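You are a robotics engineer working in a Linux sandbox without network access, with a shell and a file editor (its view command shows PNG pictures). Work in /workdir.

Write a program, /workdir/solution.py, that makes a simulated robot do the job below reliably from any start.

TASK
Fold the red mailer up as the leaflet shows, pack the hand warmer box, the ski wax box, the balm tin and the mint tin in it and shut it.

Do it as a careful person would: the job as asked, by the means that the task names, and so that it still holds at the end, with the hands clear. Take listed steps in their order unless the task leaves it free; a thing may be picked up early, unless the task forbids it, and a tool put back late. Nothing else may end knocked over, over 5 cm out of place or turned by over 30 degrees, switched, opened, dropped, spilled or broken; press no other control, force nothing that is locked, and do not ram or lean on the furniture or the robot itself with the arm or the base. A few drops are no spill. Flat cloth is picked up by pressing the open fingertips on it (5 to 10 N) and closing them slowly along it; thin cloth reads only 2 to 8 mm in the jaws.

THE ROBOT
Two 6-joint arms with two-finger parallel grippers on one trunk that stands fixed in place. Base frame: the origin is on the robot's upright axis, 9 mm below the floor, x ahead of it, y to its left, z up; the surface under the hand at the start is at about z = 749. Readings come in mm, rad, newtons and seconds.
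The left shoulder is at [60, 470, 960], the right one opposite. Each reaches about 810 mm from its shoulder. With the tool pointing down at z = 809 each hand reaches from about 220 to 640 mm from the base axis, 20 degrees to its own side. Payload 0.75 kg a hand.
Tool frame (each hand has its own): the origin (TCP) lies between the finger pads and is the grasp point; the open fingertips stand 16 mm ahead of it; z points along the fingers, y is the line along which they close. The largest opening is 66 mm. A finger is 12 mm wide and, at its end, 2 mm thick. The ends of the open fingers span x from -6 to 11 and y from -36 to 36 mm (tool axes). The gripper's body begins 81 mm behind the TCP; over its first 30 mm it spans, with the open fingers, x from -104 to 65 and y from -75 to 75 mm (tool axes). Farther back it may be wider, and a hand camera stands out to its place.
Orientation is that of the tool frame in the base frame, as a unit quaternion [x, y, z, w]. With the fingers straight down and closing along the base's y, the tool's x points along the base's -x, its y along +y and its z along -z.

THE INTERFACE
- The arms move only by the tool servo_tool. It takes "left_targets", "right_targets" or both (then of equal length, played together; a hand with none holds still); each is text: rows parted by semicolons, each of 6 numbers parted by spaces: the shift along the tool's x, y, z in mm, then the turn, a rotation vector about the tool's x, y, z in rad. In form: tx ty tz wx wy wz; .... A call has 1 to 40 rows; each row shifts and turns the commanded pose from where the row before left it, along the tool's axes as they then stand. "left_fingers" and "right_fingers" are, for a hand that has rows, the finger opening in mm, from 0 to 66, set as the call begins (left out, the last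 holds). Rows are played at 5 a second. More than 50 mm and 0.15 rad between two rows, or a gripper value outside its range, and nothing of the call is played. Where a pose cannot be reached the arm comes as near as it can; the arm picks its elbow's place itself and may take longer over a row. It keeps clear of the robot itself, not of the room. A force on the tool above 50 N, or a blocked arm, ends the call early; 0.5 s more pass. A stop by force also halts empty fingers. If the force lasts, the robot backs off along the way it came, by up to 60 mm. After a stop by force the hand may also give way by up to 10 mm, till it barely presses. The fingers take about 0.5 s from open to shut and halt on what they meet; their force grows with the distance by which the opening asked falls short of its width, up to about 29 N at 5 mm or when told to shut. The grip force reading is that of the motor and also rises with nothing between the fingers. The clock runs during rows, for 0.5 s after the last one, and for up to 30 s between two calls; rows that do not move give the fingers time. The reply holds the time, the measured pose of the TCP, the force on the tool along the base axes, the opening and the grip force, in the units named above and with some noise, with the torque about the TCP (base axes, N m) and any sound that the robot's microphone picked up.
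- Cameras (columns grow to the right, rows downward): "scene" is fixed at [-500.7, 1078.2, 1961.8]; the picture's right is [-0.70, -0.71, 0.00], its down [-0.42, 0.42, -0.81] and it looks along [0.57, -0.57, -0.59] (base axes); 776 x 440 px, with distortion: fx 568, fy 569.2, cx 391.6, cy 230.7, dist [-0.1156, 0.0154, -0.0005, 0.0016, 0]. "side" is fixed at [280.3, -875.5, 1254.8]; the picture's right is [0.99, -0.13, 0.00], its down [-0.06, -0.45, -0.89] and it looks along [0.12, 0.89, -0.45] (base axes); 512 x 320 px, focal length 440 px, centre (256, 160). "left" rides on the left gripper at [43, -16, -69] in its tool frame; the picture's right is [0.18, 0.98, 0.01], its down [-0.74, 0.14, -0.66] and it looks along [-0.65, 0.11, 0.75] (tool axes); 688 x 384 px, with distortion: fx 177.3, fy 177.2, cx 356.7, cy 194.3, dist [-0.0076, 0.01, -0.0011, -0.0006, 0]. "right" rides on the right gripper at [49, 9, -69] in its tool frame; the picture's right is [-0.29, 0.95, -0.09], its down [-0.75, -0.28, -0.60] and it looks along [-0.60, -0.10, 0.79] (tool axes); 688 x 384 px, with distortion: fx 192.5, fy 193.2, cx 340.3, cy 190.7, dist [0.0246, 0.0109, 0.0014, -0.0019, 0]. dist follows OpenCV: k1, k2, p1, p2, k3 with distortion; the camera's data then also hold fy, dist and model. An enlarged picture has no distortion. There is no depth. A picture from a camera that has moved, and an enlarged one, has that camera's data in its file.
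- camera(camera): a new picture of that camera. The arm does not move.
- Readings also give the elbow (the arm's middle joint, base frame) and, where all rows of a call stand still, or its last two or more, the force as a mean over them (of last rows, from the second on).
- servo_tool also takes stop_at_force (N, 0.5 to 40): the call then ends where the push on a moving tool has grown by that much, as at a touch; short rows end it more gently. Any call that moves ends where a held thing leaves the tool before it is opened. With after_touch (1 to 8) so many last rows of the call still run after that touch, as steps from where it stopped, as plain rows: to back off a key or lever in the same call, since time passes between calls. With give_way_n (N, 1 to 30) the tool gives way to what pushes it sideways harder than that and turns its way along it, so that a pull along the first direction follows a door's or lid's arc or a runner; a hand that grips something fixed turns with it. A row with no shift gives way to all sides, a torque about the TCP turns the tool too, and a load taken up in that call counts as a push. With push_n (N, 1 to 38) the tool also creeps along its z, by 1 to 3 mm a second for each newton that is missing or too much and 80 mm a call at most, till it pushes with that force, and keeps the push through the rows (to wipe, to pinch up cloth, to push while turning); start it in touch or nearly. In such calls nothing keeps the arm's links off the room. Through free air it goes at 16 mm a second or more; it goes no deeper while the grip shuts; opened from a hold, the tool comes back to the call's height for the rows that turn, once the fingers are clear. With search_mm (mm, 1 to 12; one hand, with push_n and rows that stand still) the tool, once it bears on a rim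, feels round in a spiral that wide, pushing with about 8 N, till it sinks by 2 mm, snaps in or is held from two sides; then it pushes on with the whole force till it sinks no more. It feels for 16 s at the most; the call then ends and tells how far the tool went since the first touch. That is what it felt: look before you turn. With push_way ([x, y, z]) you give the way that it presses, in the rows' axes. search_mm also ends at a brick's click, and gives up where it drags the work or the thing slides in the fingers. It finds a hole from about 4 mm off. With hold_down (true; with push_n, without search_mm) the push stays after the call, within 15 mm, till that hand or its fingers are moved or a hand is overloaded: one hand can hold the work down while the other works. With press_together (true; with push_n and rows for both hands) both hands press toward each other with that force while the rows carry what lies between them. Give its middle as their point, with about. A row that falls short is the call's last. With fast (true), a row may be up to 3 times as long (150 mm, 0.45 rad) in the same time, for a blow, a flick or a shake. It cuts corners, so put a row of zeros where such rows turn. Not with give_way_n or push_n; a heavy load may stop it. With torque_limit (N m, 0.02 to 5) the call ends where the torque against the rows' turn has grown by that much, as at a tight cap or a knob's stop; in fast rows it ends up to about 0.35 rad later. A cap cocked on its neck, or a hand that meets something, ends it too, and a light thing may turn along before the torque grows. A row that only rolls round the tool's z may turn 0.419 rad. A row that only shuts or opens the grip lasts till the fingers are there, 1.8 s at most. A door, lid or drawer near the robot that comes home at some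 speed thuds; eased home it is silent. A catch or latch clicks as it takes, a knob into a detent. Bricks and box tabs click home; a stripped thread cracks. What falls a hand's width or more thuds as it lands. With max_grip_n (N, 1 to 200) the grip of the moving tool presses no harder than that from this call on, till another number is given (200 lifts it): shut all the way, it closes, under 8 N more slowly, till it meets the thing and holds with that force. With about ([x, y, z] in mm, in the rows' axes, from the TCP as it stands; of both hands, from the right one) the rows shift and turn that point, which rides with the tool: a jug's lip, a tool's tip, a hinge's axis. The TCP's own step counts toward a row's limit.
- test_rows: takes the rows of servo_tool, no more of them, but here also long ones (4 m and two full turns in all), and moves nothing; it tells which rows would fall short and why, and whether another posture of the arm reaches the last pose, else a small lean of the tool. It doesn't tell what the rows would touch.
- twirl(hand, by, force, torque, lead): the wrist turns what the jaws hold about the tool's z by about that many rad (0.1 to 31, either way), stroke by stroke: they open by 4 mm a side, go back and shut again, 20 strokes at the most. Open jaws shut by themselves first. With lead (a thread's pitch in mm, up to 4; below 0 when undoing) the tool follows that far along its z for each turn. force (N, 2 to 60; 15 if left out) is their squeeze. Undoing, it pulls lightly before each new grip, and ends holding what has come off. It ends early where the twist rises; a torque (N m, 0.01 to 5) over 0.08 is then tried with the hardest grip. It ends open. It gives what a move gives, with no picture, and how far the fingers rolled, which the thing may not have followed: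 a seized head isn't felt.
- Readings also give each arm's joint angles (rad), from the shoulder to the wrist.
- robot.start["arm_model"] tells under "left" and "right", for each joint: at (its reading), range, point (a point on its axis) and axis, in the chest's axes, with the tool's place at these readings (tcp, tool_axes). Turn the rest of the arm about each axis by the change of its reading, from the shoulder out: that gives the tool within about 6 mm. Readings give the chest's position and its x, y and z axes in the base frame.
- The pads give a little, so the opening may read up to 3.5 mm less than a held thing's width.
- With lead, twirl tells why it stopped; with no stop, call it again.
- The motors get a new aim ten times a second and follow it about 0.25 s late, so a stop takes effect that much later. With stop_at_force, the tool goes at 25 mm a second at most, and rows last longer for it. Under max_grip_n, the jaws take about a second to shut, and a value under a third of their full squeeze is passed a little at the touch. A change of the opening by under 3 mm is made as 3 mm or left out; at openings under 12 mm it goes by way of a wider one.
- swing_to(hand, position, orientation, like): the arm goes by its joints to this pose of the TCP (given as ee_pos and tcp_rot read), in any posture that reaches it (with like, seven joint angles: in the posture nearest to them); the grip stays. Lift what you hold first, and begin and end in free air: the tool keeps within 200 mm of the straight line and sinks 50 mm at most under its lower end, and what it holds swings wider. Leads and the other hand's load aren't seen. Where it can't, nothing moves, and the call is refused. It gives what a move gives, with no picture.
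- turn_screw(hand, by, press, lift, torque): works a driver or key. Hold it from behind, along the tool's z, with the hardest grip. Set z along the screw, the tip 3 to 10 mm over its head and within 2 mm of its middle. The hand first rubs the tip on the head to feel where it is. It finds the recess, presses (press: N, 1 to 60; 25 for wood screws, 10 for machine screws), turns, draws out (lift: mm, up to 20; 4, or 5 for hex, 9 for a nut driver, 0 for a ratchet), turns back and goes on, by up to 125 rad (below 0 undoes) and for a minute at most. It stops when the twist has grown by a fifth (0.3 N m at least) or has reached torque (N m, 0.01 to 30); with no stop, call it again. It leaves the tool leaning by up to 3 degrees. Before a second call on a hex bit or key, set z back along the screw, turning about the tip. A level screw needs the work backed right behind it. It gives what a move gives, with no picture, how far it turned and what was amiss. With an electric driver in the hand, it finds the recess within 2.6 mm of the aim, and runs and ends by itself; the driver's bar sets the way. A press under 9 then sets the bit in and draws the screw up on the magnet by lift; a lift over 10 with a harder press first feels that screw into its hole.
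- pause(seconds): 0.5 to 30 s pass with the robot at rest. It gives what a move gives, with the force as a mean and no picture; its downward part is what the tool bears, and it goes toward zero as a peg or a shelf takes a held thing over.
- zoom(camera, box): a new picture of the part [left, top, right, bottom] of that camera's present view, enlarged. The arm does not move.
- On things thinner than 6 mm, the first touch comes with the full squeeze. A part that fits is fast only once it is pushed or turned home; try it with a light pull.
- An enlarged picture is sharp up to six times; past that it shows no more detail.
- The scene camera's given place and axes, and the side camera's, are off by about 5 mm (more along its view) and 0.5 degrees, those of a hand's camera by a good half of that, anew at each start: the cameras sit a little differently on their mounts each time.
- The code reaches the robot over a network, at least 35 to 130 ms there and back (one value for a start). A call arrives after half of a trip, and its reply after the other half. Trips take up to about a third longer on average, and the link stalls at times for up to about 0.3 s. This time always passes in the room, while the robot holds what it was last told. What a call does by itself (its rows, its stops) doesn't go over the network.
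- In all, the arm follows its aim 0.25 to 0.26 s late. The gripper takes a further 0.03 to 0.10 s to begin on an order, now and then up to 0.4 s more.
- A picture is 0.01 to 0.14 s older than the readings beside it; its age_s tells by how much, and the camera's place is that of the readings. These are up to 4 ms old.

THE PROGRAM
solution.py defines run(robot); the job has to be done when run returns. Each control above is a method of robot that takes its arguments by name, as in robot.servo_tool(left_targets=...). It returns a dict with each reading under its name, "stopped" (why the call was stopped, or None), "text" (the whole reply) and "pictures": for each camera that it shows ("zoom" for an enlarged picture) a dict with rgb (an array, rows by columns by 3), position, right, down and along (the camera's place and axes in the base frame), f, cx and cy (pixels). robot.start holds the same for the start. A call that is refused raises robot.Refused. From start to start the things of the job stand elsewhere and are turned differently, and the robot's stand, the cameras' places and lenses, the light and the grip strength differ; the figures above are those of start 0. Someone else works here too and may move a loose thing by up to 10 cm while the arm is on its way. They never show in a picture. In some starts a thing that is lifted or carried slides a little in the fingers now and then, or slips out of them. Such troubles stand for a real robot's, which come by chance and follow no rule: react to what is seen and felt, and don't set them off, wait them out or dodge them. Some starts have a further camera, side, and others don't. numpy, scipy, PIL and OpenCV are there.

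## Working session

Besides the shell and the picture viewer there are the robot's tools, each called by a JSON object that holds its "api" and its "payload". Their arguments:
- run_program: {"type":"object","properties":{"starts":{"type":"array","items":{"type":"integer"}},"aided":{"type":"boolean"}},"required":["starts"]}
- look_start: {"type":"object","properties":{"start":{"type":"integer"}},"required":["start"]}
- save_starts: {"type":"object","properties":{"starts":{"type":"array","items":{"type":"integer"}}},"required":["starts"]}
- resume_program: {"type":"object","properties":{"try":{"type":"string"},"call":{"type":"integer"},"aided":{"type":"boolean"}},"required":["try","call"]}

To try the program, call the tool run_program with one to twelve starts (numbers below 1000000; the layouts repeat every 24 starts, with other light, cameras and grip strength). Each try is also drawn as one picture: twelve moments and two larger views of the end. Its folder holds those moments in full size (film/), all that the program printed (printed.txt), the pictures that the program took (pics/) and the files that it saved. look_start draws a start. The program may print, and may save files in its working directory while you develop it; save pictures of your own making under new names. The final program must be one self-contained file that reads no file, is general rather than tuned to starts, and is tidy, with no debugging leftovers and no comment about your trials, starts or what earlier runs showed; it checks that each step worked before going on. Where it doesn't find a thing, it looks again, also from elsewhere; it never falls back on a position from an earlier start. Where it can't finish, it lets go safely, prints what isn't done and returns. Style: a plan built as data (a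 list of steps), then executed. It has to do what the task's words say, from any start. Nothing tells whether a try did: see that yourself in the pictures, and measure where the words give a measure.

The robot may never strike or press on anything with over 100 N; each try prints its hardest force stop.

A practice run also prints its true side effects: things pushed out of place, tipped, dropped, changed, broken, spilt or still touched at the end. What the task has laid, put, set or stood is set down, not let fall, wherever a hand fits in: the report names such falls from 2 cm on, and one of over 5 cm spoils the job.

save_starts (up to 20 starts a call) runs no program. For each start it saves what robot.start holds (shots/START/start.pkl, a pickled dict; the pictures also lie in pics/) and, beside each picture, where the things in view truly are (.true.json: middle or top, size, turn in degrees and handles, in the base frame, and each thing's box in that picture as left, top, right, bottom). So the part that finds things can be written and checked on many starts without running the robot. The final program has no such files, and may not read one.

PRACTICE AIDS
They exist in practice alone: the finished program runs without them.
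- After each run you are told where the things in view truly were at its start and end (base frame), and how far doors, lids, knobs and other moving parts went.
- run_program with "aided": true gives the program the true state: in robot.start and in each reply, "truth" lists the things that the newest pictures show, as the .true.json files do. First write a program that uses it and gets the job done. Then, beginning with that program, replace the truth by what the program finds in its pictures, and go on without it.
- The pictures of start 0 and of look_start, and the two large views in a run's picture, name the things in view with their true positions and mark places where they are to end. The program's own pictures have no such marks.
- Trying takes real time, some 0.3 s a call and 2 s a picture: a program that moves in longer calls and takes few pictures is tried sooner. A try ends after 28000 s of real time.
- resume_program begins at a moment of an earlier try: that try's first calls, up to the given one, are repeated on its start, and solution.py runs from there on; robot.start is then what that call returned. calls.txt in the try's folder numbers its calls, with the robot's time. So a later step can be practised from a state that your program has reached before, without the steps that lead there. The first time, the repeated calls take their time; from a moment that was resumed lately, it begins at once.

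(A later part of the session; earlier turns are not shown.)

```bash
cd /workdir && cat src/20_model* src/25_grips* src/30_arms* src/35_rig*
```

```text
# ---------------------------------------------------------------- the mailer and the hands as shapes
# Mailer frame: origin on the table under the middle of the floor panel, x along the floor, y toward the lid.

CARD, WALL = 2.8, 9.6                # thickness of the card and of a finished side wall


def mailer_panels():
    """name -> (parent, point on the crease, crease axis, outline on the flat blank)."""
    def both(half):
        return half + [(-x, y) for x, y in reversed(half)]

    ear = [(90, 54.3), (132.5, 54.3), (136.5, 58.5), (136.5, 91), (112, 105), (90, 106.5)]
    wing = [(82, 111.5), (90, 112.5), (98, 116.5), (106, 122), (116, 132), (125, 145), (130.7, 153), (130.7, 185),
            (82, 201.5)]
    panels = {
        "floor": (None, (0, 0), EX, both([(93.3, -51.5), (93.3, 51.5)])),
        "front": ("floor", (0, -51.5), -EX, both([(90, -108.7), (90, -51.5)])),
        "back": ("floor", (0, 51.5), EX, both([(90, 51.5), (90, 109.4)])),
        "lid": ("back", (0, 109.4), EX, both([(82, 109.4), (82, 208.5)])),
        "tuck": ("lid", (0, 208.5), EX, both([(77.3, 208.5), (77.3, 237), (75.5, 246), (70.5, 253), (63, 258),
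                                              (54.5, 259.7)])),
    }
    for tag, s in (("+", 1), ("-", -1)):
        for name, parent, x, outline in (
                ("outer", "floor", 93.3, [(93.3, -52.6), (151.3, -52.6), (151.3, 52.6), (93.3, 52.6)]),
                ("top", "outer" + tag, 151.3, [(151.3, -48.5), (158.1, -48.3), (158.1, 48.3), (151.3, 48.5)]),
                ("inner", "top" + tag, 158.1, [(158.1, -48.3), (213.2, -45.6), (213.2, 45.6), (158.1, 48.3)]),
                ("front ear", "front", 90, [(x, -y) for x, y in reversed(ear)]),
                ("back ear", "back", 90, ear),
                ("wing", "lid", 82, wing)):
            panels[name + tag] = (parent, (s * x, 0), -s * EY, [(s * u, v) for u, v in outline[::s]])
    return {name: (parent, vec(*at, CARD / 2), axis, np.array(outline, float))
            for name, (parent, at, axis, outline) in panels.items()}


PANELS = mailer_panels()
CREASES = [name for name in PANELS if name != "floor"]


def panel_poses(folds):
    """For crease angles in degrees: what carries each panel from the flat blank to its place."""
    poses = {"floor": np.eye(4)}
    for name in CREASES:
        parent, at, axis, _ = PANELS[name]
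        R = rot(axis * math.radians(folds.get(name, 0.0)))
        poses[name] = poses[parent] @ pose(R, at - R @ at)
    return poses


def inside_by(outline, points):
    """How far 2-D points lie inside a convex anticlockwise outline (below 0: outside)."""
    along = np.roll(outline, -1, 0) - outline
    inward = np.c_[-along[:, 1], along[:, 0]] / np.linalg.norm(along, axis=1)[:, None]
    return (points @ inward.T - (outline * inward).sum(1)).min(-1)


TIP = vec(2.5, 0, 15.5)


def block(xs, ys, zs):
    return np.stack(np.meshgrid(xs, ys, zs, indexing="ij"), -1).reshape(-1, 3).astype(float)


def finger_hull(s):
    sections = ((0, -5.6, 5.6, 0, 1.8), (44, -21.5, 16, 4.4, 24.5), (60, -27.5, 22, 6, 27.5), (70, -31, 26, 7, 27.7),
                (91, -22.5, 17.5, 7.3, 27.7))
    return np.array([TIP + (x, s * y, -up) for up, x0, x1, y0, y1 in sections for x in (x0, x1) for y in (y0, y1)])


# The convex pieces of a shut gripper in the tool frame, each with the way that it moves as the jaws open.
HAND = [(ConvexHull(corners), way) for corners, way in (
    (finger_hull(1), 0.5), (finger_hull(-1), -0.5),
    (np.vstack([block((-19, 19), (-75, 75), (-75.5,)), block((-24, 24), (-75, 75), (-102,))]), 0),
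    (block((-37, 19), (-22, 22), (-90, -175)), 0), (block((-30, 30), (-30, 30), (-175, -225)), 0),
    (np.vstack([block((19,), (-25, 25), (-84, -102)), block((48, 78), (-34, 34), (-70, -98))]), 0),
    (np.array([(x, y, z) for x, z in ((-116, -122), (-104, -100), (-37, -122), (-37, -138), (-75, -141))
               for y in (-23, 23)], float), 0))]


def hand_hulls(opening):
    return [hull.points + EY * way * opening for hull, way in HAND]


HAND_CORNERS = np.vstack(hand_hulls(66))


def hand_gap(T, opening, points):
    """How far each point lies outside a gripper at pose T."""
    points = apply(inv(T), points)
    return np.min([((points - EY * way * opening) @ hull.equations[:, :3].T + hull.equations[:, 3]).max(1)
                   for hull, way in HAND], 0)


def spread(outline, step):
    """Points along the rim of a panel and, more thinly, over its face."""
    rim = [a + (b - a) * s for a, b in zip(outline, np.roll(outline, -1, 0))
           for s in np.arange(0, 1, 1 / math.ceil(np.linalg.norm(b - a) / step))]
    low, high = outline.min(0), outline.max(0)
    face = np.mgrid[low[0]:high[0]:2 * step, low[1]:high[1]:2 * step].reshape(2, -1).T
    points = np.vstack([rim, face[inside_by(outline, face) > 2]])
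    return np.c_[points, np.full(len(points), CARD / 2)]


CARD_POINTS = {name: spread(panel[3], 5.0) for name, panel in PANELS.items()}
HAND_EDGES = [np.vstack([np.linspace(a, b, 2 + int(np.linalg.norm(a - b) / 25))
                         for a, b in hull.points[hull.simplices[:, :2]]] + [hull.points]) for hull, _ in HAND]


def hand_points(opening):
    return np.vstack([points + EY * way * opening for points, (_, way) in zip(HAND_EDGES, HAND)])


def card(folds, *without):
    """Points all over the mailer when it is folded so, but for some panels. An upright lid gives way, so a slight
    bend of its flaps hardly counts."""
    eased = {flap: folds[flap] / 3 for flap in ("tuck", "wing+", "wing-") if folds[flap] < 35 < folds["back"]}
    poses = panel_poses({**folds, **eased})
    return np.vstack([NOTHING] + [apply(poses[name], CARD_POINTS[name]) for name in PANELS if name not in without])
# ---------------------------------------------------------------- ways to put the fingers on the card
# All in the mailer's frame. A side is 1 (its panels end in "+") or -1.

TAG = {1: "+", -1: "-"}
WORKER = {1: "right", -1: "left"}    # the hand on each side when the front wall faces the robot


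def tool_at(tip, back, across):
    """The tool pose with its fingertips' middle at tip, its wrist toward back and its y near across."""
    z = -unit(back)
    x = unit(np.cross(across, z))
    R = np.c_[x, np.cross(z, x), z]
    return pose(R, np.asarray(tip, float) - R @ TIP)


def tip_of(T):
    return apply(T, TIP)


def backed(T, by):
    return T @ pose(p=(0, 0, -by))


def raised(T, by):
    return pose(p=(0, 0, by)) @ T


def outside_point(folds, panel, at, off=0.0):
    return apply(panel_poses(folds)[panel], (*at, -off))


def stages(folds, key):
    """Crease angles from these on to those of a key, in small steps."""
    n = max(1, math.ceil(max(abs(angle - folds[crease]) for crease, angle in key.items()) / 9))
    return [{**folds, **{c: folds[c] + (angle - folds[c]) * (i + 1) / n for c, angle in key.items()}} for i in range(n)]


def pinch_pose(folds, panel, at, toward, thick=CARD):
    """Fingers on both faces of a panel at a point of the flat blank, the wrist toward an angle in its plane."""
    return panel_poses(folds)[panel] @ tool_at((*at, thick / 2), turn(EZ, toward) @ EX, EZ)


def crank_pose(flap, at, lean, angle, opening, height=0.0):
    """One fingertip on the card at a point behind a flap's crease, the other toward its edge and raised by an angle.
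    The hand leans along the crease, and so stands on the fingertips' corners."""
    axis = PANELS[flap][2]
    inward, R = np.cross(axis, EZ), turn(axis, angle)
    pivot = vec(*at, CARD + height + 2 * max(0.0, math.sin(math.radians(angle))))
    R = R @ turn(inward, lean)
    return tool_at(pivot + R @ (5.6 * np.sign(lean) * axis - inward * opening / 2), R @ EZ, R @ inward)


def scoop_pose(side, x, z, slope):
    """Fingers above and below a side strip, the wrist outward and up by slope, and leaning away from the lid."""
    R = turn(-side * EY, slope)
    return tool_at((side * x, -24, z), R @ EX * side - 0.35 * EY, R @ EZ)


def straddle(side, outer, top, inner):
    """One fingertip behind the inner wall and one behind the outer wall of a side strip: the pose and the opening."""
    folds = {"outer" + TAG[side]: outer, "top" + TAG[side]: top, "inner" + TAG[side]: inner}
    touch = outside_point(folds, "inner" + TAG[side], (side * 188, -8))
    R = turn(side * EY, min(56, 180 - outer - (top + inner) / 2))
    across, normal = R @ EX * side, panel_poses(folds)["outer" + TAG[side]][:3, 2]
    opening = (outside_point(folds, "outer" + TAG[side], (side * 120, 0)) - touch) @ normal / (across @ normal + 1e-9)
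    opening = opening if 0 < opening < 55 and outer >= 80 else 55
    skew = np.interp(outer + top + inner, (200, 260), (0, 0.45))
    return tool_at(touch + across * opening / 2, R @ EZ - skew * EY, across), opening


def wall_grip(side, height=42.0, opening=9.0, lean=0.0):
    """Fingers down both faces of a rolled side wall, the outer one on it."""
    R = turn(side * EY, lean)
    return tool_at(vec(side * 94.7, -5, height) - R @ EX * side * opening / 2, R @ EZ - 0.47 * EY, R @ EX * side)
# ---------------------------------------------------------------- moving the arms

class Trouble(Exception):
    """A step did not work."""


class NoWay(Trouble):
    """An arm cannot get somewhere; it has not moved."""


class Slipped(Trouble):
    """A move was stopped because what the fingers touched has left them."""


JOINT_AXES = (2, 1, 1, 2, 1, 2)
STIFFNESS = vec(55, 240, 280, 80, 120, 15) * 1e3     # of the joints, N mm / rad
MASSES = ((1, (10, 0, 200), 0.8), (2, (0, 0, 105), 0.32), (3, (0, 0, 51), 0.41), (4, (0, 0, 46), 0.115),
          (5, (-10, 0, 115), 0.6))


class Arm:
    """One arm: its readings, its command, and the errors between its readings and its true pose."""

    def __init__(self, hand, reply):
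        self.hand = hand
        self.zero = np.zeros(6)      # true joint angles less the read ones
        self.shift = np.zeros(3)     # true place of the shoulder less the nominal one
        self.way = np.zeros(6)       # the way that each joint moved last
        self.read(reply)
        self.rest_here()

    def read(self, reply):
        self.q = read_joints(self.hand, reply)
        self.width = reply[self.hand + "_gripper_width"]

    def rest_here(self):
        self.aim, self.passed, self.order = self.q.copy(), self.q.copy(), self.q.copy()
        self.command = forward(self.hand, self.q)

    def true_pose(self, q=None):
        return pose(p=self.shift) @ forward(self.hand, (self.q if q is None else q) + self.zero)

    def lag(self):
        """How far the fingertips are from their aim."""
        return tip_of(self.true_pose()) - tip_of(self.true_pose(self.aim))

    def readings_for(self, T, near):
        q, spare = joints_for(self.hand, pose(p=-self.shift) @ T, near + self.zero)
        return q - self.zero, spare

    def trail(self, q):
        """Reading less command: weight pulls each joint down, and friction leaves it behind."""
        frames = links(self.hand, q)
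        load = np.zeros(6)
        for k, middle, mass in MASSES:
            p = apply(frames[k], middle)
            load[:k + 1] += [T[:3, a] @ np.cross(p - T[:3, 3], -EZ * mass * 9.81e-3)
                             for T, a in zip(frames[:k + 1], JOINT_AXES)]
        sag = vec(0, 0.3, 0, 0, 0, 0) + vec(0, 0.145, 0.12, 0.7, 0.4, 0) * load
        lag = vec(0.13, 0.62 + 0.075 * abs(load[1]), 0.35, 0.17, 0.2, 0.17)
        return np.radians(sag - self.way * lag)

    def give(self, q, push):
        """How far each joint gives when the fingertips push with this force."""
        frames = links(self.hand, q + self.zero)
        tip = apply(frames[-1], TIP)
        return np.array([T[:3, a] @ np.cross(tip - T[:3, 3], push) for T, a in zip(frames, JOINT_AXES)]) / STIFFNESS

    def lead(self, aim):
        """The joint command that brings the readings to aim."""
        moving = np.abs(aim - self.passed) > 0.0012
        self.way[moving] = np.sign(aim - self.passed)[moving]
        self.passed[moving] = aim[moving]
        self.order[moving] = (aim - self.trail(aim))[moving]
        self.aim = aim
        return self.order

    def rows(self, aims, push):
        rows = []
        for aim in aims:
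            step = inv(self.command) @ forward(self.hand, self.lead(aim) + self.give(aim, push))
            row = np.r_[step[:3, 3], rotvec(step[:3, :3])]
            row = np.round(row / max(1, np.linalg.norm(row[:3]) / 49.5, np.linalg.norm(row[3:]) / 0.149), 5)
            self.command = self.command @ pose(rot(row[3:]), row[:3])
            rows.append(" ".join("%.5f" % x for x in row))
        return ";".join(rows)

    def off_platform(self, q):
        corners = apply(forward(self.hand, q), HAND_CORNERS)
        return np.maximum(corners[:, 0] - 180, corners[:, 2] - 850).min()

    def follow(self, poses, q, least=-math.inf):
        """The readings along poses from posture q on, and the least room (degrees) left to the arm's limits."""
        path, room = [], 90.0
        for T in poses:
            q, spare = self.readings_for(T, q)
            path.append(q)
            room = min(room, (spare - 3) / 1.5, np.degrees(np.minimum(q - JOINT_LOW, JOINT_HIGH - q)).min(),
                       math.degrees(abs(q[4])) * 1.2 - 6, 2 * self.off_platform(q))
            if room < least:
                break
        return path, room

    def postures(self, poses, least=-math.inf):
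        """For each wrist posture at the first pose: the room left along the poses, and the joint angles."""
        q = self.readings_for(poses[0], self.aim)[0] + self.zero
        starts = [wrap(a - self.zero) for a in (q, flipped(q))]
        return [(self.follow(poses, q, least)[1], q) for q in starts]
def slide(A, B, s):
    """A pose between two tool poses, with the fingertips on the straight line."""
    R = blend(A, B, s)[:3, :3]
    return pose(R, tip_of(A) * (1 - s) + tip_of(B) * s - R @ TIP)


def steps_between(A, B, step, swivel):
    return max(1, math.ceil(max(np.linalg.norm(tip_of(A) - tip_of(B)) / step,
                                np.linalg.norm(rotvec(A[:3, :3].T @ B[:3, :3])) / swivel)))


def filled(poses, step=25.0, swivel=0.2):
    out = [poses[0]]
    for A, B in zip(poses, poses[1:]):
        n = steps_between(A, B, step, swivel)
        out += [slide(A, B, (k + 1) / n) for k in range(n)]
    return out


ROLLS = (np.eye(4), pose(p=TIP) @ pose(turn(EZ, 180)) @ pose(p=-TIP))


class Way:
    """Tool poses for a hand to pass. scenes: for each pose to be checked, the card to keep off; bears: where it
    presses, so that the table has to be under it; rolls: how the hand may face; note: for whoever made it."""

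    def __init__(self, hand, poses, opening, scenes=None, bears=None, rolls=ROLLS, note=None):
        self.hand, self.opening, self.bears, self.rolls, self.note = hand, opening, bears, rolls, note
        self.poses, self.dense = np.array(poses), np.array(filled(poses))
        self.scenes = scenes or [NOTHING] * len(poses)


class Rig:
    """Both arms, and what is known of the things that they have to keep clear of."""

    def __init__(self, robot):
        self.robot = robot
        self.arms = {hand: Arm(hand, robot.start) for hand in HANDS}
        self.table = 742.0           # height of the table top
        self.box = None              # pose of the mailer
        self.folds = dict.fromkeys(CREASES, 0.0)
        self.edge = None             # a frame on the table's near edge, x toward the table
        self.things = np.array([(500 + 0.5 * z, y, 742 + z) for y in range(-700, 701, 25) for z in range(0, 400, 25)])
        self.rolls = dict.fromkeys(HANDS, ROLLS[0])
        self.shunned = {hand: [] for hand in HANDS}      # postures to which no way was found
        self.heard = ""
        self.random = np.random.default_rng(0)

    def take(self, reply):
        for arm in self.arms.values():
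            arm.read(reply)
        self.heard += reply["text"]

    def heed(self, stop):
        """A stop leaves both arms commanded to where they are."""
        if stop:
            for arm in self.arms.values():
                arm.rest_here()
            raise (Slipped if "left the tool" in stop else Trouble)("a move was cut short: " + stop.split(";")[0])

    def wait(self, seconds=0.5):
        self.take(self.robot.pause(seconds=seconds))

    def card_points(self):
        return apply(self.box, card(self.folds))

    def on_table(self, points):
        return np.min(apply(inv(self.edge), points)[..., 0])

    def arm_line(self, hand, q):
        frames = links(hand, q + self.arms[hand].zero)
        return np.vstack([np.linspace(frames[2][:3, 3], frames[4][:3, 3], 8),
                          apply(frames[-1], [(0, 0, -165), (0, 0, -130)])])

    def clearance(self, hand, q, opening, points, other=True, tips=True):
        """The least gap between this arm and the table, the robot's platform, the other arm and some points."""
        T, line = self.arms[hand].true_pose(q), self.arm_line(hand, q)
        corners = apply(T, np.vstack(hand_hulls(opening)[0 if tips else 2:]))
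        gaps = [corners[:, 2].min() - self.table, 4 * self.arms[hand].off_platform(q) + 8]
        near = points[np.linalg.norm(points - line[-1], axis=1) < 190]
        if len(near):
            gaps += [hand_gap(T, opening, near).min() - CARD / 2, cdist(line[:8], points[::5]).min() - 40]
        if other:
            arm = self.arms[OTHER[hand]]
            U, theirs = arm.true_pose(), self.arm_line(arm.hand, arm.q)
            gaps.append(cdist(line, theirs).min() - 75)
            if gaps[-1] < 220:
                gaps += [hand_gap(T, opening, theirs).min() - 38, hand_gap(U, arm.width, line).min() - 38,
                         hand_gap(T, opening, apply(U, hand_points(arm.width))).min()]
        return min(gaps)

    def swing(self, hand, aim):
        arm = self.arms[hand]
        order = arm.lead(aim)
        T, s = forward(hand, order), -SIDE[hand]
        try:
            reply = self.robot.swing_to(hand=hand, position=T[:3, 3].tolist(),
                                        orientation=Rotation.from_matrix(T[:3, :3]).as_quat().tolist(),
                                        like=np.insert(order * vec(s, 1, 1, s, 1, s), 2, 0).tolist())
        except self.robot.Refused as refusal:
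            arm.lead(arm.q.copy())
            raise NoWay("the %s arm cannot swing there: %s" % (hand, refusal))
        arm.command = T
        self.take(reply)
        self.heed(reply["stopped"])

    def clear_route(self, hand, goal, direct):
        """A short row of postures that takes an arm to these joint angles through free air; or None."""
        arm = self.arms[hand]
        start, width = arm.aim, arm.width
        points = self.things if self.box is None else np.vstack([self.card_points()[::2], self.things])
        ends = [self.clearance(hand, q, width, points) for q in (start, goal)]

        def length(a, b):
            return np.linalg.norm((a - b) * vec(450, 450, 350, 200, 200, 100))

        def is_clear(route):
            for a, b in zip(route, route[1:]):
                for q in self.random.permutation(np.linspace(a, b, 2 + int(length(a, b) / 18))):
                    need = min([22] + [gap - 3 + 0.15 * length(q, end) for gap, end in zip(ends, (start, goal))])
                    if self.clearance(hand, q, width, points) < need:
                        return False
            return True

        def drawn_back(q, by):
            frames = links(hand, q)
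            way = self.random.uniform(size=2) @ vec((-0.2, 0.5 * SIDE[hand], 0.8), -frames[-1][:3, 2])
            wrist = frames[4][:3, 3] + (way + self.random.normal(size=3) * 0.4) * by
            return np.r_[joints_for(hand, pose(p=wrist + WRIST_TO_TCP * EZ))[0][:3], q[3:]]

        routes = [[start, goal]] * direct
        for k in range(240):
            between = start + (goal - start) * self.random.uniform(size=6)
            vias = [drawn_back(q, 40 + k) for q in ([between], [start, goal], [start, between, goal])[k % 3]]
            if all(((q > JOINT_LOW + 0.03) & (q < JOINT_HIGH - 0.03)).all() and q[2] > 0.4 for q in vias):
                routes.append([start, *vias, goal])
        routes.sort(key=lambda route: sum(60 + length(a, b) for a, b in zip(route, route[1:])))
        return next(filter(is_clear, routes), None)

    def travel(self, hand, goal, opening=None, tries=4):
        """Swing through free air to these joint angles, by a detour where the direct way is not clear."""
        def hops(a, b):
            """The robot swings by a way of its own where the direct one is much bent, so that is gone in parts."""
            path = np.array([forward(hand, q)[:3, 3] for q in np.linspace(a, b, 15)])
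            bend = np.linalg.norm(path - np.linspace(path[0], path[-1], 15), axis=1).max()
            if bend < 140 and path[:, 2].min() > path[[0, -1], 2].min() - 30:
                return [b]
            return hops(a, (a + b) / 2) + hops((a + b) / 2, b)

        for route in filter(None, (self.clear_route(hand, goal, k == 0) for k in range(tries))):
            with contextlib.suppress(NoWay):
                for q in sum(map(hops, route, route[1:]), []):
                    self.swing(hand, q)
                break
        else:
            self.shunned[hand].append(goal)
            raise NoWay("the %s arm has no clear way" % hand)
        if opening is not None and abs(opening - self.arms[hand].width) > 1.5:
            self.grip(hand, opening)

    def withdraw(self, hand):
        """Take a hand up and over to its own side."""
        T = tool_at((320, SIDE[hand] * 420, self.table + 230), EZ, EY)
        if np.linalg.norm(tip_of(T) - tip_of(self.arms[hand].true_pose())) > 40:
            self.travel(hand, self.arms[hand].readings_for(T, vec(0, 0, 1.5, 0, 1.5, 0))[0])

    def play(self, aims, push=(0, 0, 0), loose=False, **options):
        """Servo along joint angles, for one hand or both. loose: it is no fault if the card leaves the fingers."""
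        k, n, slips = 0, len(next(iter(aims.values()))), 0
        paths = {hand: aims.get(hand, [arm.aim] * n) for hand, arm in self.arms.items()}
        while k < n:
            try:
                for hand in HANDS * (slips > 0):
                    self.swing(hand, paths[hand][k])
                rows = {hand + "_targets": self.arms[hand].rows(path[k:k + 39] + path[k:k + 39][-1:], push)
                        for hand, path in aims.items()}
                reply = self.robot.servo_tool(**rows, **options)
                self.take(reply)
                self.heed(reply["stopped"] or "out of reach" * ("out of reach" in reply["text"]))
                k += 39
            except Slipped as slip:
                slips += 1
                if not loose or slips > 6:
                    raise
                row = re.search(r"row (\d+)", str(slip))
                k = min(k + (max(0, int(row.group(1)) - 2) if row else 0), n - 1)

    def move(self, poses, step=20.0, swivel=0.13, opening=None, **options):
        """Lead the fingertips through poses (hand -> list; lists of one length), step mm at most in each row."""
        ways = {hand: [self.arms[hand].true_pose(self.arms[hand].aim)] + list(way) for hand, way in poses.items()}
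        aims = {hand: [self.arms[hand].aim] for hand in ways}
        for k in range(1, len(next(iter(ways.values())))):
            n = max(steps_between(way[k - 1], way[k], step, swivel) for way in ways.values())
            for hand, way in ways.items():
                path, room = self.arms[hand].follow([slide(way[k - 1], way[k], (i + 1) / n) for i in range(n)],
                                                    aims[hand][-1])
                if room < 0:
                    raise Trouble("the %s arm cannot follow the move" % hand)
                aims[hand] += path
        if opening is not None:
            options.update({hand + "_fingers": float(np.clip(opening, 0, 66)) for hand in ways})
        self.play({hand: path[1:] for hand, path in aims.items()}, **options)

    def grip(self, hand, opening, force=200, push=(0, 0, 0)):
        self.play({hand: [self.arms[hand].aim]}, push, max_grip_n=force, **{hand + "_fingers": opening})

    def rate(self, ways, frame, least=0.0, other=False):
        """The way that suits its arm best in this frame: its merit (up to 1), the way, its roll, the first joints."""
        best = (least, None, None, None)
        for way in ways:
            arm = self.arms[way.hand]
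            limit = 1 if way.bears is None else min(1, (self.on_table(apply(frame, way.bears)) - 8) / 15)
            for roll in way.rolls:
                for room, q in arm.postures(frame @ way.dense @ roll, 18 * best[0]):
                    merit = min(room / 18, limit)
                    merit -= abs(merit) * (0.03 if other else 0.01) * np.abs(q - arm.aim).sum()
                    merit -= 0.5 * sum(np.abs(q - failed).sum() < 0.25 for failed in self.shunned[way.hand])
                    path = arm.follow(frame @ way.poses @ roll, q)[0] if merit > best[0] else []
                    for at, scene in zip(path, way.scenes):
                        if merit > best[0]:
                            points = np.vstack([apply(frame, scene), self.things])
                            gap = self.clearance(way.hand, at, way.opening, points, other, False)
                            merit = min(merit, (gap + 5) / 10)
                    if merit > best[0]:
                        best = (merit, way, roll, q)
        return best

    def begin(self, ways, opening=None, frame=None):
        """Take a hand to the start of the best of these ways, which lie in the mailer's frame if in no other."""
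        _, way, roll, q = self.rate(ways, self.box if frame is None else frame, other=True)
        if way is None:
            raise NoWay("no posture of the arm has room for this")
        self.rolls[way.hand] = roll
        self.travel(way.hand, q, way.opening if opening is None else opening)
        return way

    def work(self, poses, **options):
        """Move through poses given in the mailer's frame, with each hand facing as it began."""
        self.move({hand: [self.box @ T @ self.rolls[hand] for T in way] for hand, way in poses.items()}, **options)
```

```bash
cd /workdir && cat x.sh y.sh l.sh r.sh t.sh tools/res.sh; cat exp/dev3.py; cat tools/st.py; ls runs/089_start39 runs/089_start39/film
```

```text
# x.sh RUN START FROM TO : full log between two calls
cd /workdir; awk -v a=$3 -v b=$4 '{ if (match($0,/ c[0-9]+/)) c=substr($0,RSTART+2,RLENGTH-2)+0; if (c>=a && c<=b) print }' runs/$1_start$2/log.txt | grep -v "${5:-zzzz}" | sed 's/\[ */[/g; s/  */ /g; s/-0\([ )]\)/0\1/g; s/hand warmer box/HW/; s/ski wax box/WAX/; s/ tin//' | cut -c1-180
# y.sh [FROM TO]: the latest run's log, compact
cd /workdir; d=$(ls -d runs/*_start* | tail -1); echo $d; sed 's/moved \(....\).*in box/\1/' $d/log.txt | cut -c1-120 | sed -n "${1:-3},${2:-50}p" | tr -s ' ' | tr '\n' ';'
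# l.sh RUN "STARTS" [n]: the last n looks and troubles of each start
cd /workdir; for s in $2; do echo "== $s"; grep '^#' runs/$1_start$s/log.txt | tail -n ${3:-99} | sed 's/^# //; s/ cpu[0-9]*//; s/ v[0-9]*:2 / /; s/raise_//; s/While trying to //; s/ d-\?[0-2],-\?[0-2],-\?[01]\b//' | tr -d "'" | cut -c1-150; done
# r.sh RUN: troubles and the last look of each start
cd /workdir; for d in runs/$1_start*; do echo "== ${d#*start} $(grep '^## ' $d/log.txt | sed 's/^## at.* \(c[0-9]*\)$/\1/; s/While trying to //; s/^## //; s/a move was cut short: //; s/The mailer is folded.*/DONE/' | cut -c1-110 | tr '\n' ';') | $(grep '^# ' $d/log.txt | tail -1 | cut -c3-100)"; done
# t.sh < script : run an offline script with tools/st.py loaded
cd /workdir; export OMP_NUM_THREADS=1 OPENBLAS_NUM_THREADS=1; f=$(mktemp /tmp/tXXXX.py); (echo "exec(open('/workdir/tools/st.py').read())"; cat) > $f; timeout 560 python3 -u $f "$@"
# res.sh RUN_startN CALL [RUN_startN CALL ...]: build a solution that resumes from the states saved at those calls (picked by time)
cd /workdir; python3 -c "
import pickle,sys;a=sys.argv[1:];print('STATES=%r'%[pickle.load(open('runs/%s/states.pkl'%r,'rb'))[int(c)] for r,c in zip(a[::2],a[1::2])])" "$@" > /tmp/s.py; ./mk.sh exp/dev3.py /tmp/s.py /tmp/o.py
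import pickle,traceback,time,sys
np.set_printoptions(precision=1,suppress=True,linewidth=200)
NAMES={'front wall':'front','back wall':'back','lid':'lid','tuck flap':'tuck'}
for a,b in (('left','-'),('right','+')):
    for c,d in (('outer wall','outer'),('wall top','top'),('inner wall','inner'),('front ear','front ear'),('back ear','back ear'),('lid wing','wing')): NAMES[a+' '+c]=d+b
def short(k): return k.replace('front ear','fe').replace('back ear','be').replace('outer','o').replace('inner','i').replace('top','t').replace('wing','w').replace('front','F').replace('back','B')
LOG=open('log.txt','w',buffering=1)
def say(*a): LOG.write(' '.join(map(str,a))+'\n')
def print(*a): say('##',*a)
SHOWN={};SPLIT=();STOP_AFTER=3;STOP_AT=None;STATE=None;STATES=None
class Stop(Exception): pass
class Count:
    def __init__(s,r): s.r=r;s.n=0;s.start=r.start;s.Refused=r.Refused
    def __getattr__(s,k):
        def f(**a): s.n+=1;return getattr(s.r,k)(**a)
        return f
Plain=Packer
class Packer(Plain):
    def __init__(s,robot):
        global P;P=s
        s.tfolds=dict.fromkeys(CREASES,0.);s.titems={};s.tbox=None;s.shots=[];s.off=np.eye(4);s.troubles=0;s.states={};s.m=None
        super().__init__(Count(robot))
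        if STATE: s.restore(pickle.loads(STATE))
        s.take(robot.start)
    def state(s):
        d={k:v for k,v in s.__dict__.items() if k not in ('robot','arms','latest','shots','goods','states','last','heard','unsure')}
        d['goods']=[g.__dict__ for g in s.goods];d['unsure']=s.unsure.data[::2].astype(np.float32) if s.unsure else None;d['arms']={h:a.__dict__ for h,a in s.arms.items()};d['n']=s.robot.n
        return pickle.dumps(d)
    def restore(s,d):
        for g,v in zip(s.goods,d.pop('goods')): g.__dict__.update(v)
        for h,v in d.pop('arms').items(): s.arms[h].__dict__.update(v)
        s.robot.n=d.pop('n')+2;s.__dict__.update(d);s.contents=[apply(g.seat,g.points()) for g in s.goods if g.seat is not None];s.unsure=cKDTree(s.unsure);s.screens=s.screens or [s.stand[[1,16,494,509]]] if len(s.stand) else []
    def take(s,r):
        super().take(r);s.t=r.get('time_s',0);s.fresh=set();s.last=r;s.truth(r)
        ex=[l for l in r['text'].split('\n') if not l.startswith(('left_','right_','time_s','chest','left joints','right joints','stops so'))]
        if ex: say('  TEXT',str(ex).replace('; the commanded pose is now the measured one','')[:160])
    def truth(s,r):
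        for t in r.get('truth',[]):
            if t['name']=='red mailer': s.tbox=pose(turn(EZ,t['yaw']),(*t['centre'][:2],t['centre'][2]-1.4));s.m=(t['centre'],t['yaw'],t['tilt'])
            elif 'now' in t: s.tfolds[NAMES[t['name'][11:]]]=t['now'];s.fresh.add(NAMES[t['name'][11:]])
            elif 'centre' in t:
                o=s.titems.get(t['name'],t);s.titems[t['name']]=t
                if np.abs(vec(*o['centre'])-t['centre']).max()>2: say('  moved',t['name'],t['centre'],t['yaw'],t.get('tilt'),'in box',apply(inv(s.tbox),t['centre']))
    def photograph(s,hand,margin=4):
        r=s.robot.camera(camera=hand);pic=r['pictures'][hand];s.truth(r)
        s.shots.append(dict(hand=hand,pic={**pic,'rgb':None},n=s.robot.n,arms={h:(a.q,a.width) for h,a in s.arms.items()},t=s.t,tbox=s.tbox,tfolds=dict(s.tfolds),fresh=set(s.fresh),x=s.unknowns(),items=dict(s.titems),off=s.off,why=[f.name for f in traceback.extract_stack()][-6:]))
        s.shots[-1]['png']=cv2.imencode('.png',np.asarray(pic['rgb']))[1]
        view=s.latest[hand]=View(pic,s.arms[hand]);s.screen(view,margin)
        if hand in s.redness: view.judge(*s.redness[hand])
        return view
    def calibrate(s):
        v=super().calibrate()
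        if s.m: s.off=s.box@inv(s.tbox);say('# cal',s.box[:3,3]-s.tbox[:3,3])
        return v
    def err(s,least=0):
        if not s.m: return ''
        D=inv(s.off@s.tbox)@s.box;return ('d%d,%d,%d'%tuple(np.round([*D[:2,3],heading(D)])) if np.abs([*D[:2,3],heading(D)]).max()>=least else '')+(' tilt%d'%s.m[2] if s.m[2]>1 else '')
    def look(s,h,*c):
        n=len(s.shots);who=sys._getframe(1).f_code.co_name;t0=time.process_time();x0=s.unknowns()
        try: super().look(h,*c)
        finally:
            for sh in s.shots[n:]: sh['look']=(n,c,x0)
            fr=set().union(*[sh['fresh'] for sh in s.shots[n:]])
            say('# %s c%d t%d v%d:%d cpu%d'%(who,s.robot.n,s.t,n,len(s.shots)-n,time.process_time()-t0),'(%.0f %.0f %.0f)'%tuple(s.unknowns()[:3]),s.err(),' '.join('%s=%.0f'%(short(k),v)+('/%.0f'%s.tfolds[k] if k in fr and abs(v-s.tfolds[k])>3 else '') for k,v in s.folds.items() if (k in c and len(c)<16) or (k in fr and abs(v-s.tfolds[k])>5) or abs(v-x0[4+CREASES.index(k)])>5))
        s.states[s.robot.n]=s.state()
        if STOP_AT and STOP_AT(s): raise Stop()
    def glance(s,h):
        try: super().glance(h)
        finally: say('   glance v%d'%(len(s.shots)-1))
    def spot(s,g):
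        n=len(s.shots);super().spot(g);t=s.titems.get(g.name)
        if t: say(' spot',g.name,len(s.shots)-n,g.pose[:2,3]-apply(s.off,t['centre'])[:2],g.size-t['size'][1::-1],'%.0f'%((heading(g.pose)-t['yaw'])%180-90))
    def misplacement(s,h,g,place):
        r=None
        try: r=super().misplacement(h,g,place);return r
        finally:
            t=s.titems.get(g.name);say(' mis v%d'%(len(s.shots)-1),g.name,r is not None and r@place[:3,:2],t and apply(inv(place)@s.off,t['centre']),t and t.get('tilt'));s.shots[-1]['mis']=(g.name,g.size,place)
    def play(s,aims,*a,**k):
        f=sys._getframe(1)
        while f.f_code.co_name in ('move','work','grip','bear_down'): f=f.f_back
        while f.f_code.co_name in SPLIT and len(next(iter(aims.values())))>4:
            super().play({h:p[:4] for h,p in aims.items()},*a,**k);s.line('.',aims);aims={h:p[4:] for h,p in aims.items()}
        try: super().play(aims,*a,**k)
        finally:
            if f.f_code.co_name not in ('look','travel','spot','look_round'):
                s.line(f.f_code.co_name,HANDS if f.f_code.co_name=='lower_lid' else aims)
    def swing(s,h,q):
        super().swing(h,q);a=s.arms[h]
        if np.linalg.norm(a.lag())>9 and sys._getframe(1).f_code.co_name=='travel': say('  SWING c%d'%s.robot.n,h,a.lag(),np.degrees(a.aim),np.degrees(a.q-a.aim),s.last.get(h+'_force'))
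    def line(s,name,hands):
        for h in hands:
            a=s.arms[h]
            if np.linalg.norm(a.lag())>14: say('  LAG',h,np.degrees(a.aim).round(),np.degrees(a.q-a.aim),s.last.get(h+'_force'))
        ch={k:v for k,v in s.tfolds.items() if abs(v-SHOWN.get(k,0))>=1.5};SHOWN.update(ch)
        say('  ',name[:5],'c%d'%s.robot.n,*['%s %d,%d,%d w%.1f'%(h[0],*np.round(tip_of(inv(s.box)@a.true_pose())-tip_of(inv(s.box)@a.true_pose(a.aim))),a.width) for h in hands for a in [s.arms[h]]],s.err(3),' '.join('%s=%.0f'%(short(k),v) for k,v in ch.items()));SHOWN['name']=name
    def recover(s):
        e=sys.exc_info()[1];say('## at',[(f.name,f.lineno) for f in traceback.extract_tb(e.__traceback__)][1:],'c%d'%s.robot.n)
        s.troubles+=1
        if s.troubles>=STOP_AFTER: raise Stop()
        super().recover()
plain_run=run
def run(robot):
    global STATE
    if STATES: STATE=min(STATES,key=lambda d:abs(pickle.loads(d)['t']-robot.start['time_s']))
    if STATE: robot.start['pictures']={h:robot.camera(camera=h)['pictures'][h] for h in HANDS};d=pickle.loads(STATE)['arms'];[robot.start.setdefault(h+k,v) for h in HANDS for k,v in (('_joint angles',np.insert(d[h]['q']*vec(*[-SIDE[h],1,1,-SIDE[h],1,-SIDE[h]]),2,0)),('_gripper_width',66),('_force',[0,0,0]))]
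    try: plain_run(robot)
    except Stop: say('## stop')
    except Exception as e: say('## CRASH',traceback.format_exc()[-900:])
    pickle.dump(dict(shots=P.shots,x=P.unknowns(),redness=P.redness,start=robot.start),open('shots.pkl','wb'));pickle.dump(P.states,open('states.pkl','wb'))
"from st import *; P=state('062_start3',649)  -> offline Packer with the saved state (src as it is now)"
import glob,pickle,types,sys
exec(''.join(open(f).read()+'\n\n' for f in sorted(glob.glob('/workdir/src/*.py'))),globals())
np.set_printoptions(precision=1,suppress=True,linewidth=200)
def state(run,call=None):
    D=pickle.load(open('/workdir/runs/%s/states.pkl'%run,'rb'));d=pickle.loads(D[max(k for k in D if call is None or k<=call)])
    st=pickle.load(open('/workdir/runs/%s/shots.pkl'%run,'rb'))['start']
    P=Packer(types.SimpleNamespace(start=st))
    for g,v in zip(P.goods,d.pop('goods')): g.__dict__.update(v)
    for h,v in d.pop('arms').items(): P.arms[h].__dict__.update(v)
    P.__dict__.update(d);P.unsure=cKDTree(P.unsure)
    if len(P.stand) and not P.screens: P.screens=[P.stand[[1,16,494,509]]]
    return P
class Got(Exception): pass
def parts(P,f,*a):
    "the ways that a move hands to arrange"
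    def grab(ch): raise Got(ch())
    P.arrange=grab
    try: f(*a)
    except Got as g: return g.args[0]
    finally: del P.arrange
def why(P,way,box=None):
    box=P.box if box is None else box;arm=P.arms[way.hand]
    for r,roll in enumerate(way.rolls):
        for room,q in arm.postures(box@way.dense@roll):
            if room<-25: continue
            path=arm.follow(box@way.poses@roll,q)[0]
            print(' ',way.hand,'roll',r,'room %.0f'%room,'gaps',[round(P.clearance(way.hand,at,way.opening,np.vstack([apply(box,s),P.things]),False,False)) for at,s in zip(path,way.scenes)])
def limits(P,way,box=None):
    "which limit is the tightest along a way"
    box=P.box if box is None else box;arm=P.arms[way.hand];out=[]
    for r,roll in enumerate(way.rolls):
        for room,q in arm.postures(box@way.dense@roll):
            if room<-30: continue
            L=[]
            for k,T in enumerate(box@way.dense@roll):
                q,spare=arm.readings_for(T,q);m=np.degrees(np.minimum(q-JOINT_LOW,JOINT_HIGH-q))
                L+=[((spare-3)/1.5,'reach',k),(m.min(),'j%d'%m.argmin(),k),(math.degrees(abs(q[4]))*1.2-6,'sing',k),(2*arm.off_platform(q),'plat',k)]
            b={}
            for v,n,k in sorted(L): b.setdefault(n,(v,k))
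            out.append('r%d '%r+' '.join('%s %.0f@%d'%(n,*v) for n,v in list(b.items())[:3]))
    return way.hand[0]+' n%d '%len(way.dense)+' | '.join(out)
def shots(run,idx,P=None):
    "views of a run, judged and screened as they were"
    S=pickle.load(open('/workdir/runs/%s/shots.pkl'%run,'rb'));P=P or state(run);V=[]
    for i in idx:
        sh=S['shots'][i];P.adopt(sh['x'])
        for h,(q,w) in sh['arms'].items(): P.arms[h].q,P.arms[h].width=q,w
        v=View({**sh['pic'],'rgb':cv2.imdecode(sh['png'],-1)},P.arms[sh['hand']]);P.screen(v);v.judge(*S['redness'][sh['hand']]);v.sh=sh;V.append(v)
    return P,V
def xtrue(v):
    x=v.sh['x'].copy();T=v.sh['off']@v.sh['tbox'];x[:3]=*T[:2,3],heading(T);x[FOLDS]=[v.sh['tfolds'][c] for c in CREASES];return x
def draw(P,V,x,cols=3,w=500,what='rgb'):
    ims=[]
    for v in V:
        poses=P.seen_poses(v,x);_,_,px,out=v.contour(poses);m=v.silhouette(poses);ys,xs=np.nonzero(m)
        im=(v.rgb*(0.5+0.5*v.clear[...,None]) if what=='rgb' else np.dstack([v.evidence*127+128]*3)).astype(np.uint8);im=cv2.resize(im,None,fx=4,fy=4,interpolation=cv2.INTER_CUBIC)
        if len(px):
            wrong=(v.sample(v.evidence,px[:,None]+out[:,None]*[[-2],[2]])*vec(-1,1)>0.5).any(-1);off=v.edges(px,out,2)
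            for p,wr,o in zip(px,wrong,off): cv2.circle(im,tuple(((p+.5)*4).astype(int).tolist()),2,(0,0,255) if wr else (0,255,0) if abs(o)<1.5 else (255,255,0),-1)
        c=int(xs.min()+xs.max())*2,int(ys.min()+ys.max())*2;r=int(max(np.ptp(xs),np.ptp(ys)*4/3))*2+50
        im=cv2.getRectSubPix(im,(2*r,r*3//2),c);ims.append(cv2.resize(im,(w,w*3//4),interpolation=cv2.INTER_AREA))
    ims+=[ims[0]*0]*(-len(ims)%cols);cv2.imwrite('/tmp/m.png',np.vstack([np.hstack(ims[i:i+cols]) for i in range(0,len(ims),cols)])[...,::-1])
def gaps(way,folds,skip=()):
    "nearest panels along a way, per roll"
    ps=panel_poses(folds)
    for r,roll in enumerate(way.rolls):
        L=sorted((hand_gap(T@roll,way.opening,apply(ps[n],CARD_POINTS[n])).min()-1.4,n,k) for k,T in enumerate(way.poses) for n in PANELS if n not in skip);b={}
        for v,n,k in L: b.setdefault(n,(v,k))
        print('  roll',r,', '.join('%s %.0f@%d'%(n,*v) for n,v in list(b.items())[:4]))
def bestplace(P,ps,n=1500,c=(420,-40,-100),s=(40,70,20)):
    "the placement with the most joint room"
    def m(at,least):
        w=99
        for ways in ps:
            if w>least: w=min(w,max(r for way in ways for roll in way.rolls for r,_ in P.arms[way.hand].postures(P.placed(*at)@way.dense@roll,least)))
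        return w
    b=(-60,vec(*c));rng=np.random.default_rng(0)
    for k in range(n):
        at=rng.normal(c,s) if k<n/2 else rng.normal(b[1],vec(*s)/6);v=m(at,b[0])
        if v>b[0]: b=(v,at)
    return b
def fake(p):
    "attach the kinematic stand-in"
    global P;P=p;src=open('/workdir/tools/fake.py').read();exec(src[src.index('class Fake'):src.index('def setup')],globals())
    P.robot=Fake(P);P.robot.w={h:a.width for h,a in P.arms.items()}
    def look(h,*a): P.withdraw(OTHER[h]);P.withdraw(h)
    P.look=look;P.spot=lambda g:look('left');P.glance=P.check_place=lambda *a:None;P.latest=dict.fromkeys(HANDS);P.misplacement=lambda *a:np.zeros(3);return P
runs/089_start39:
calls.txt
film
film.png
log.txt
pics
printed.txt
shots.pkl
solution.py
states.pkl

runs/089_start39/film:
00_0s.png
01_49s.png
02_102s.png
03_162s.png
04_256s.png
05_403s.png
06_554s.png
07_728s.png
08_897s.png
09_1106s.png
10_1363s.png
11_1602s.png
```

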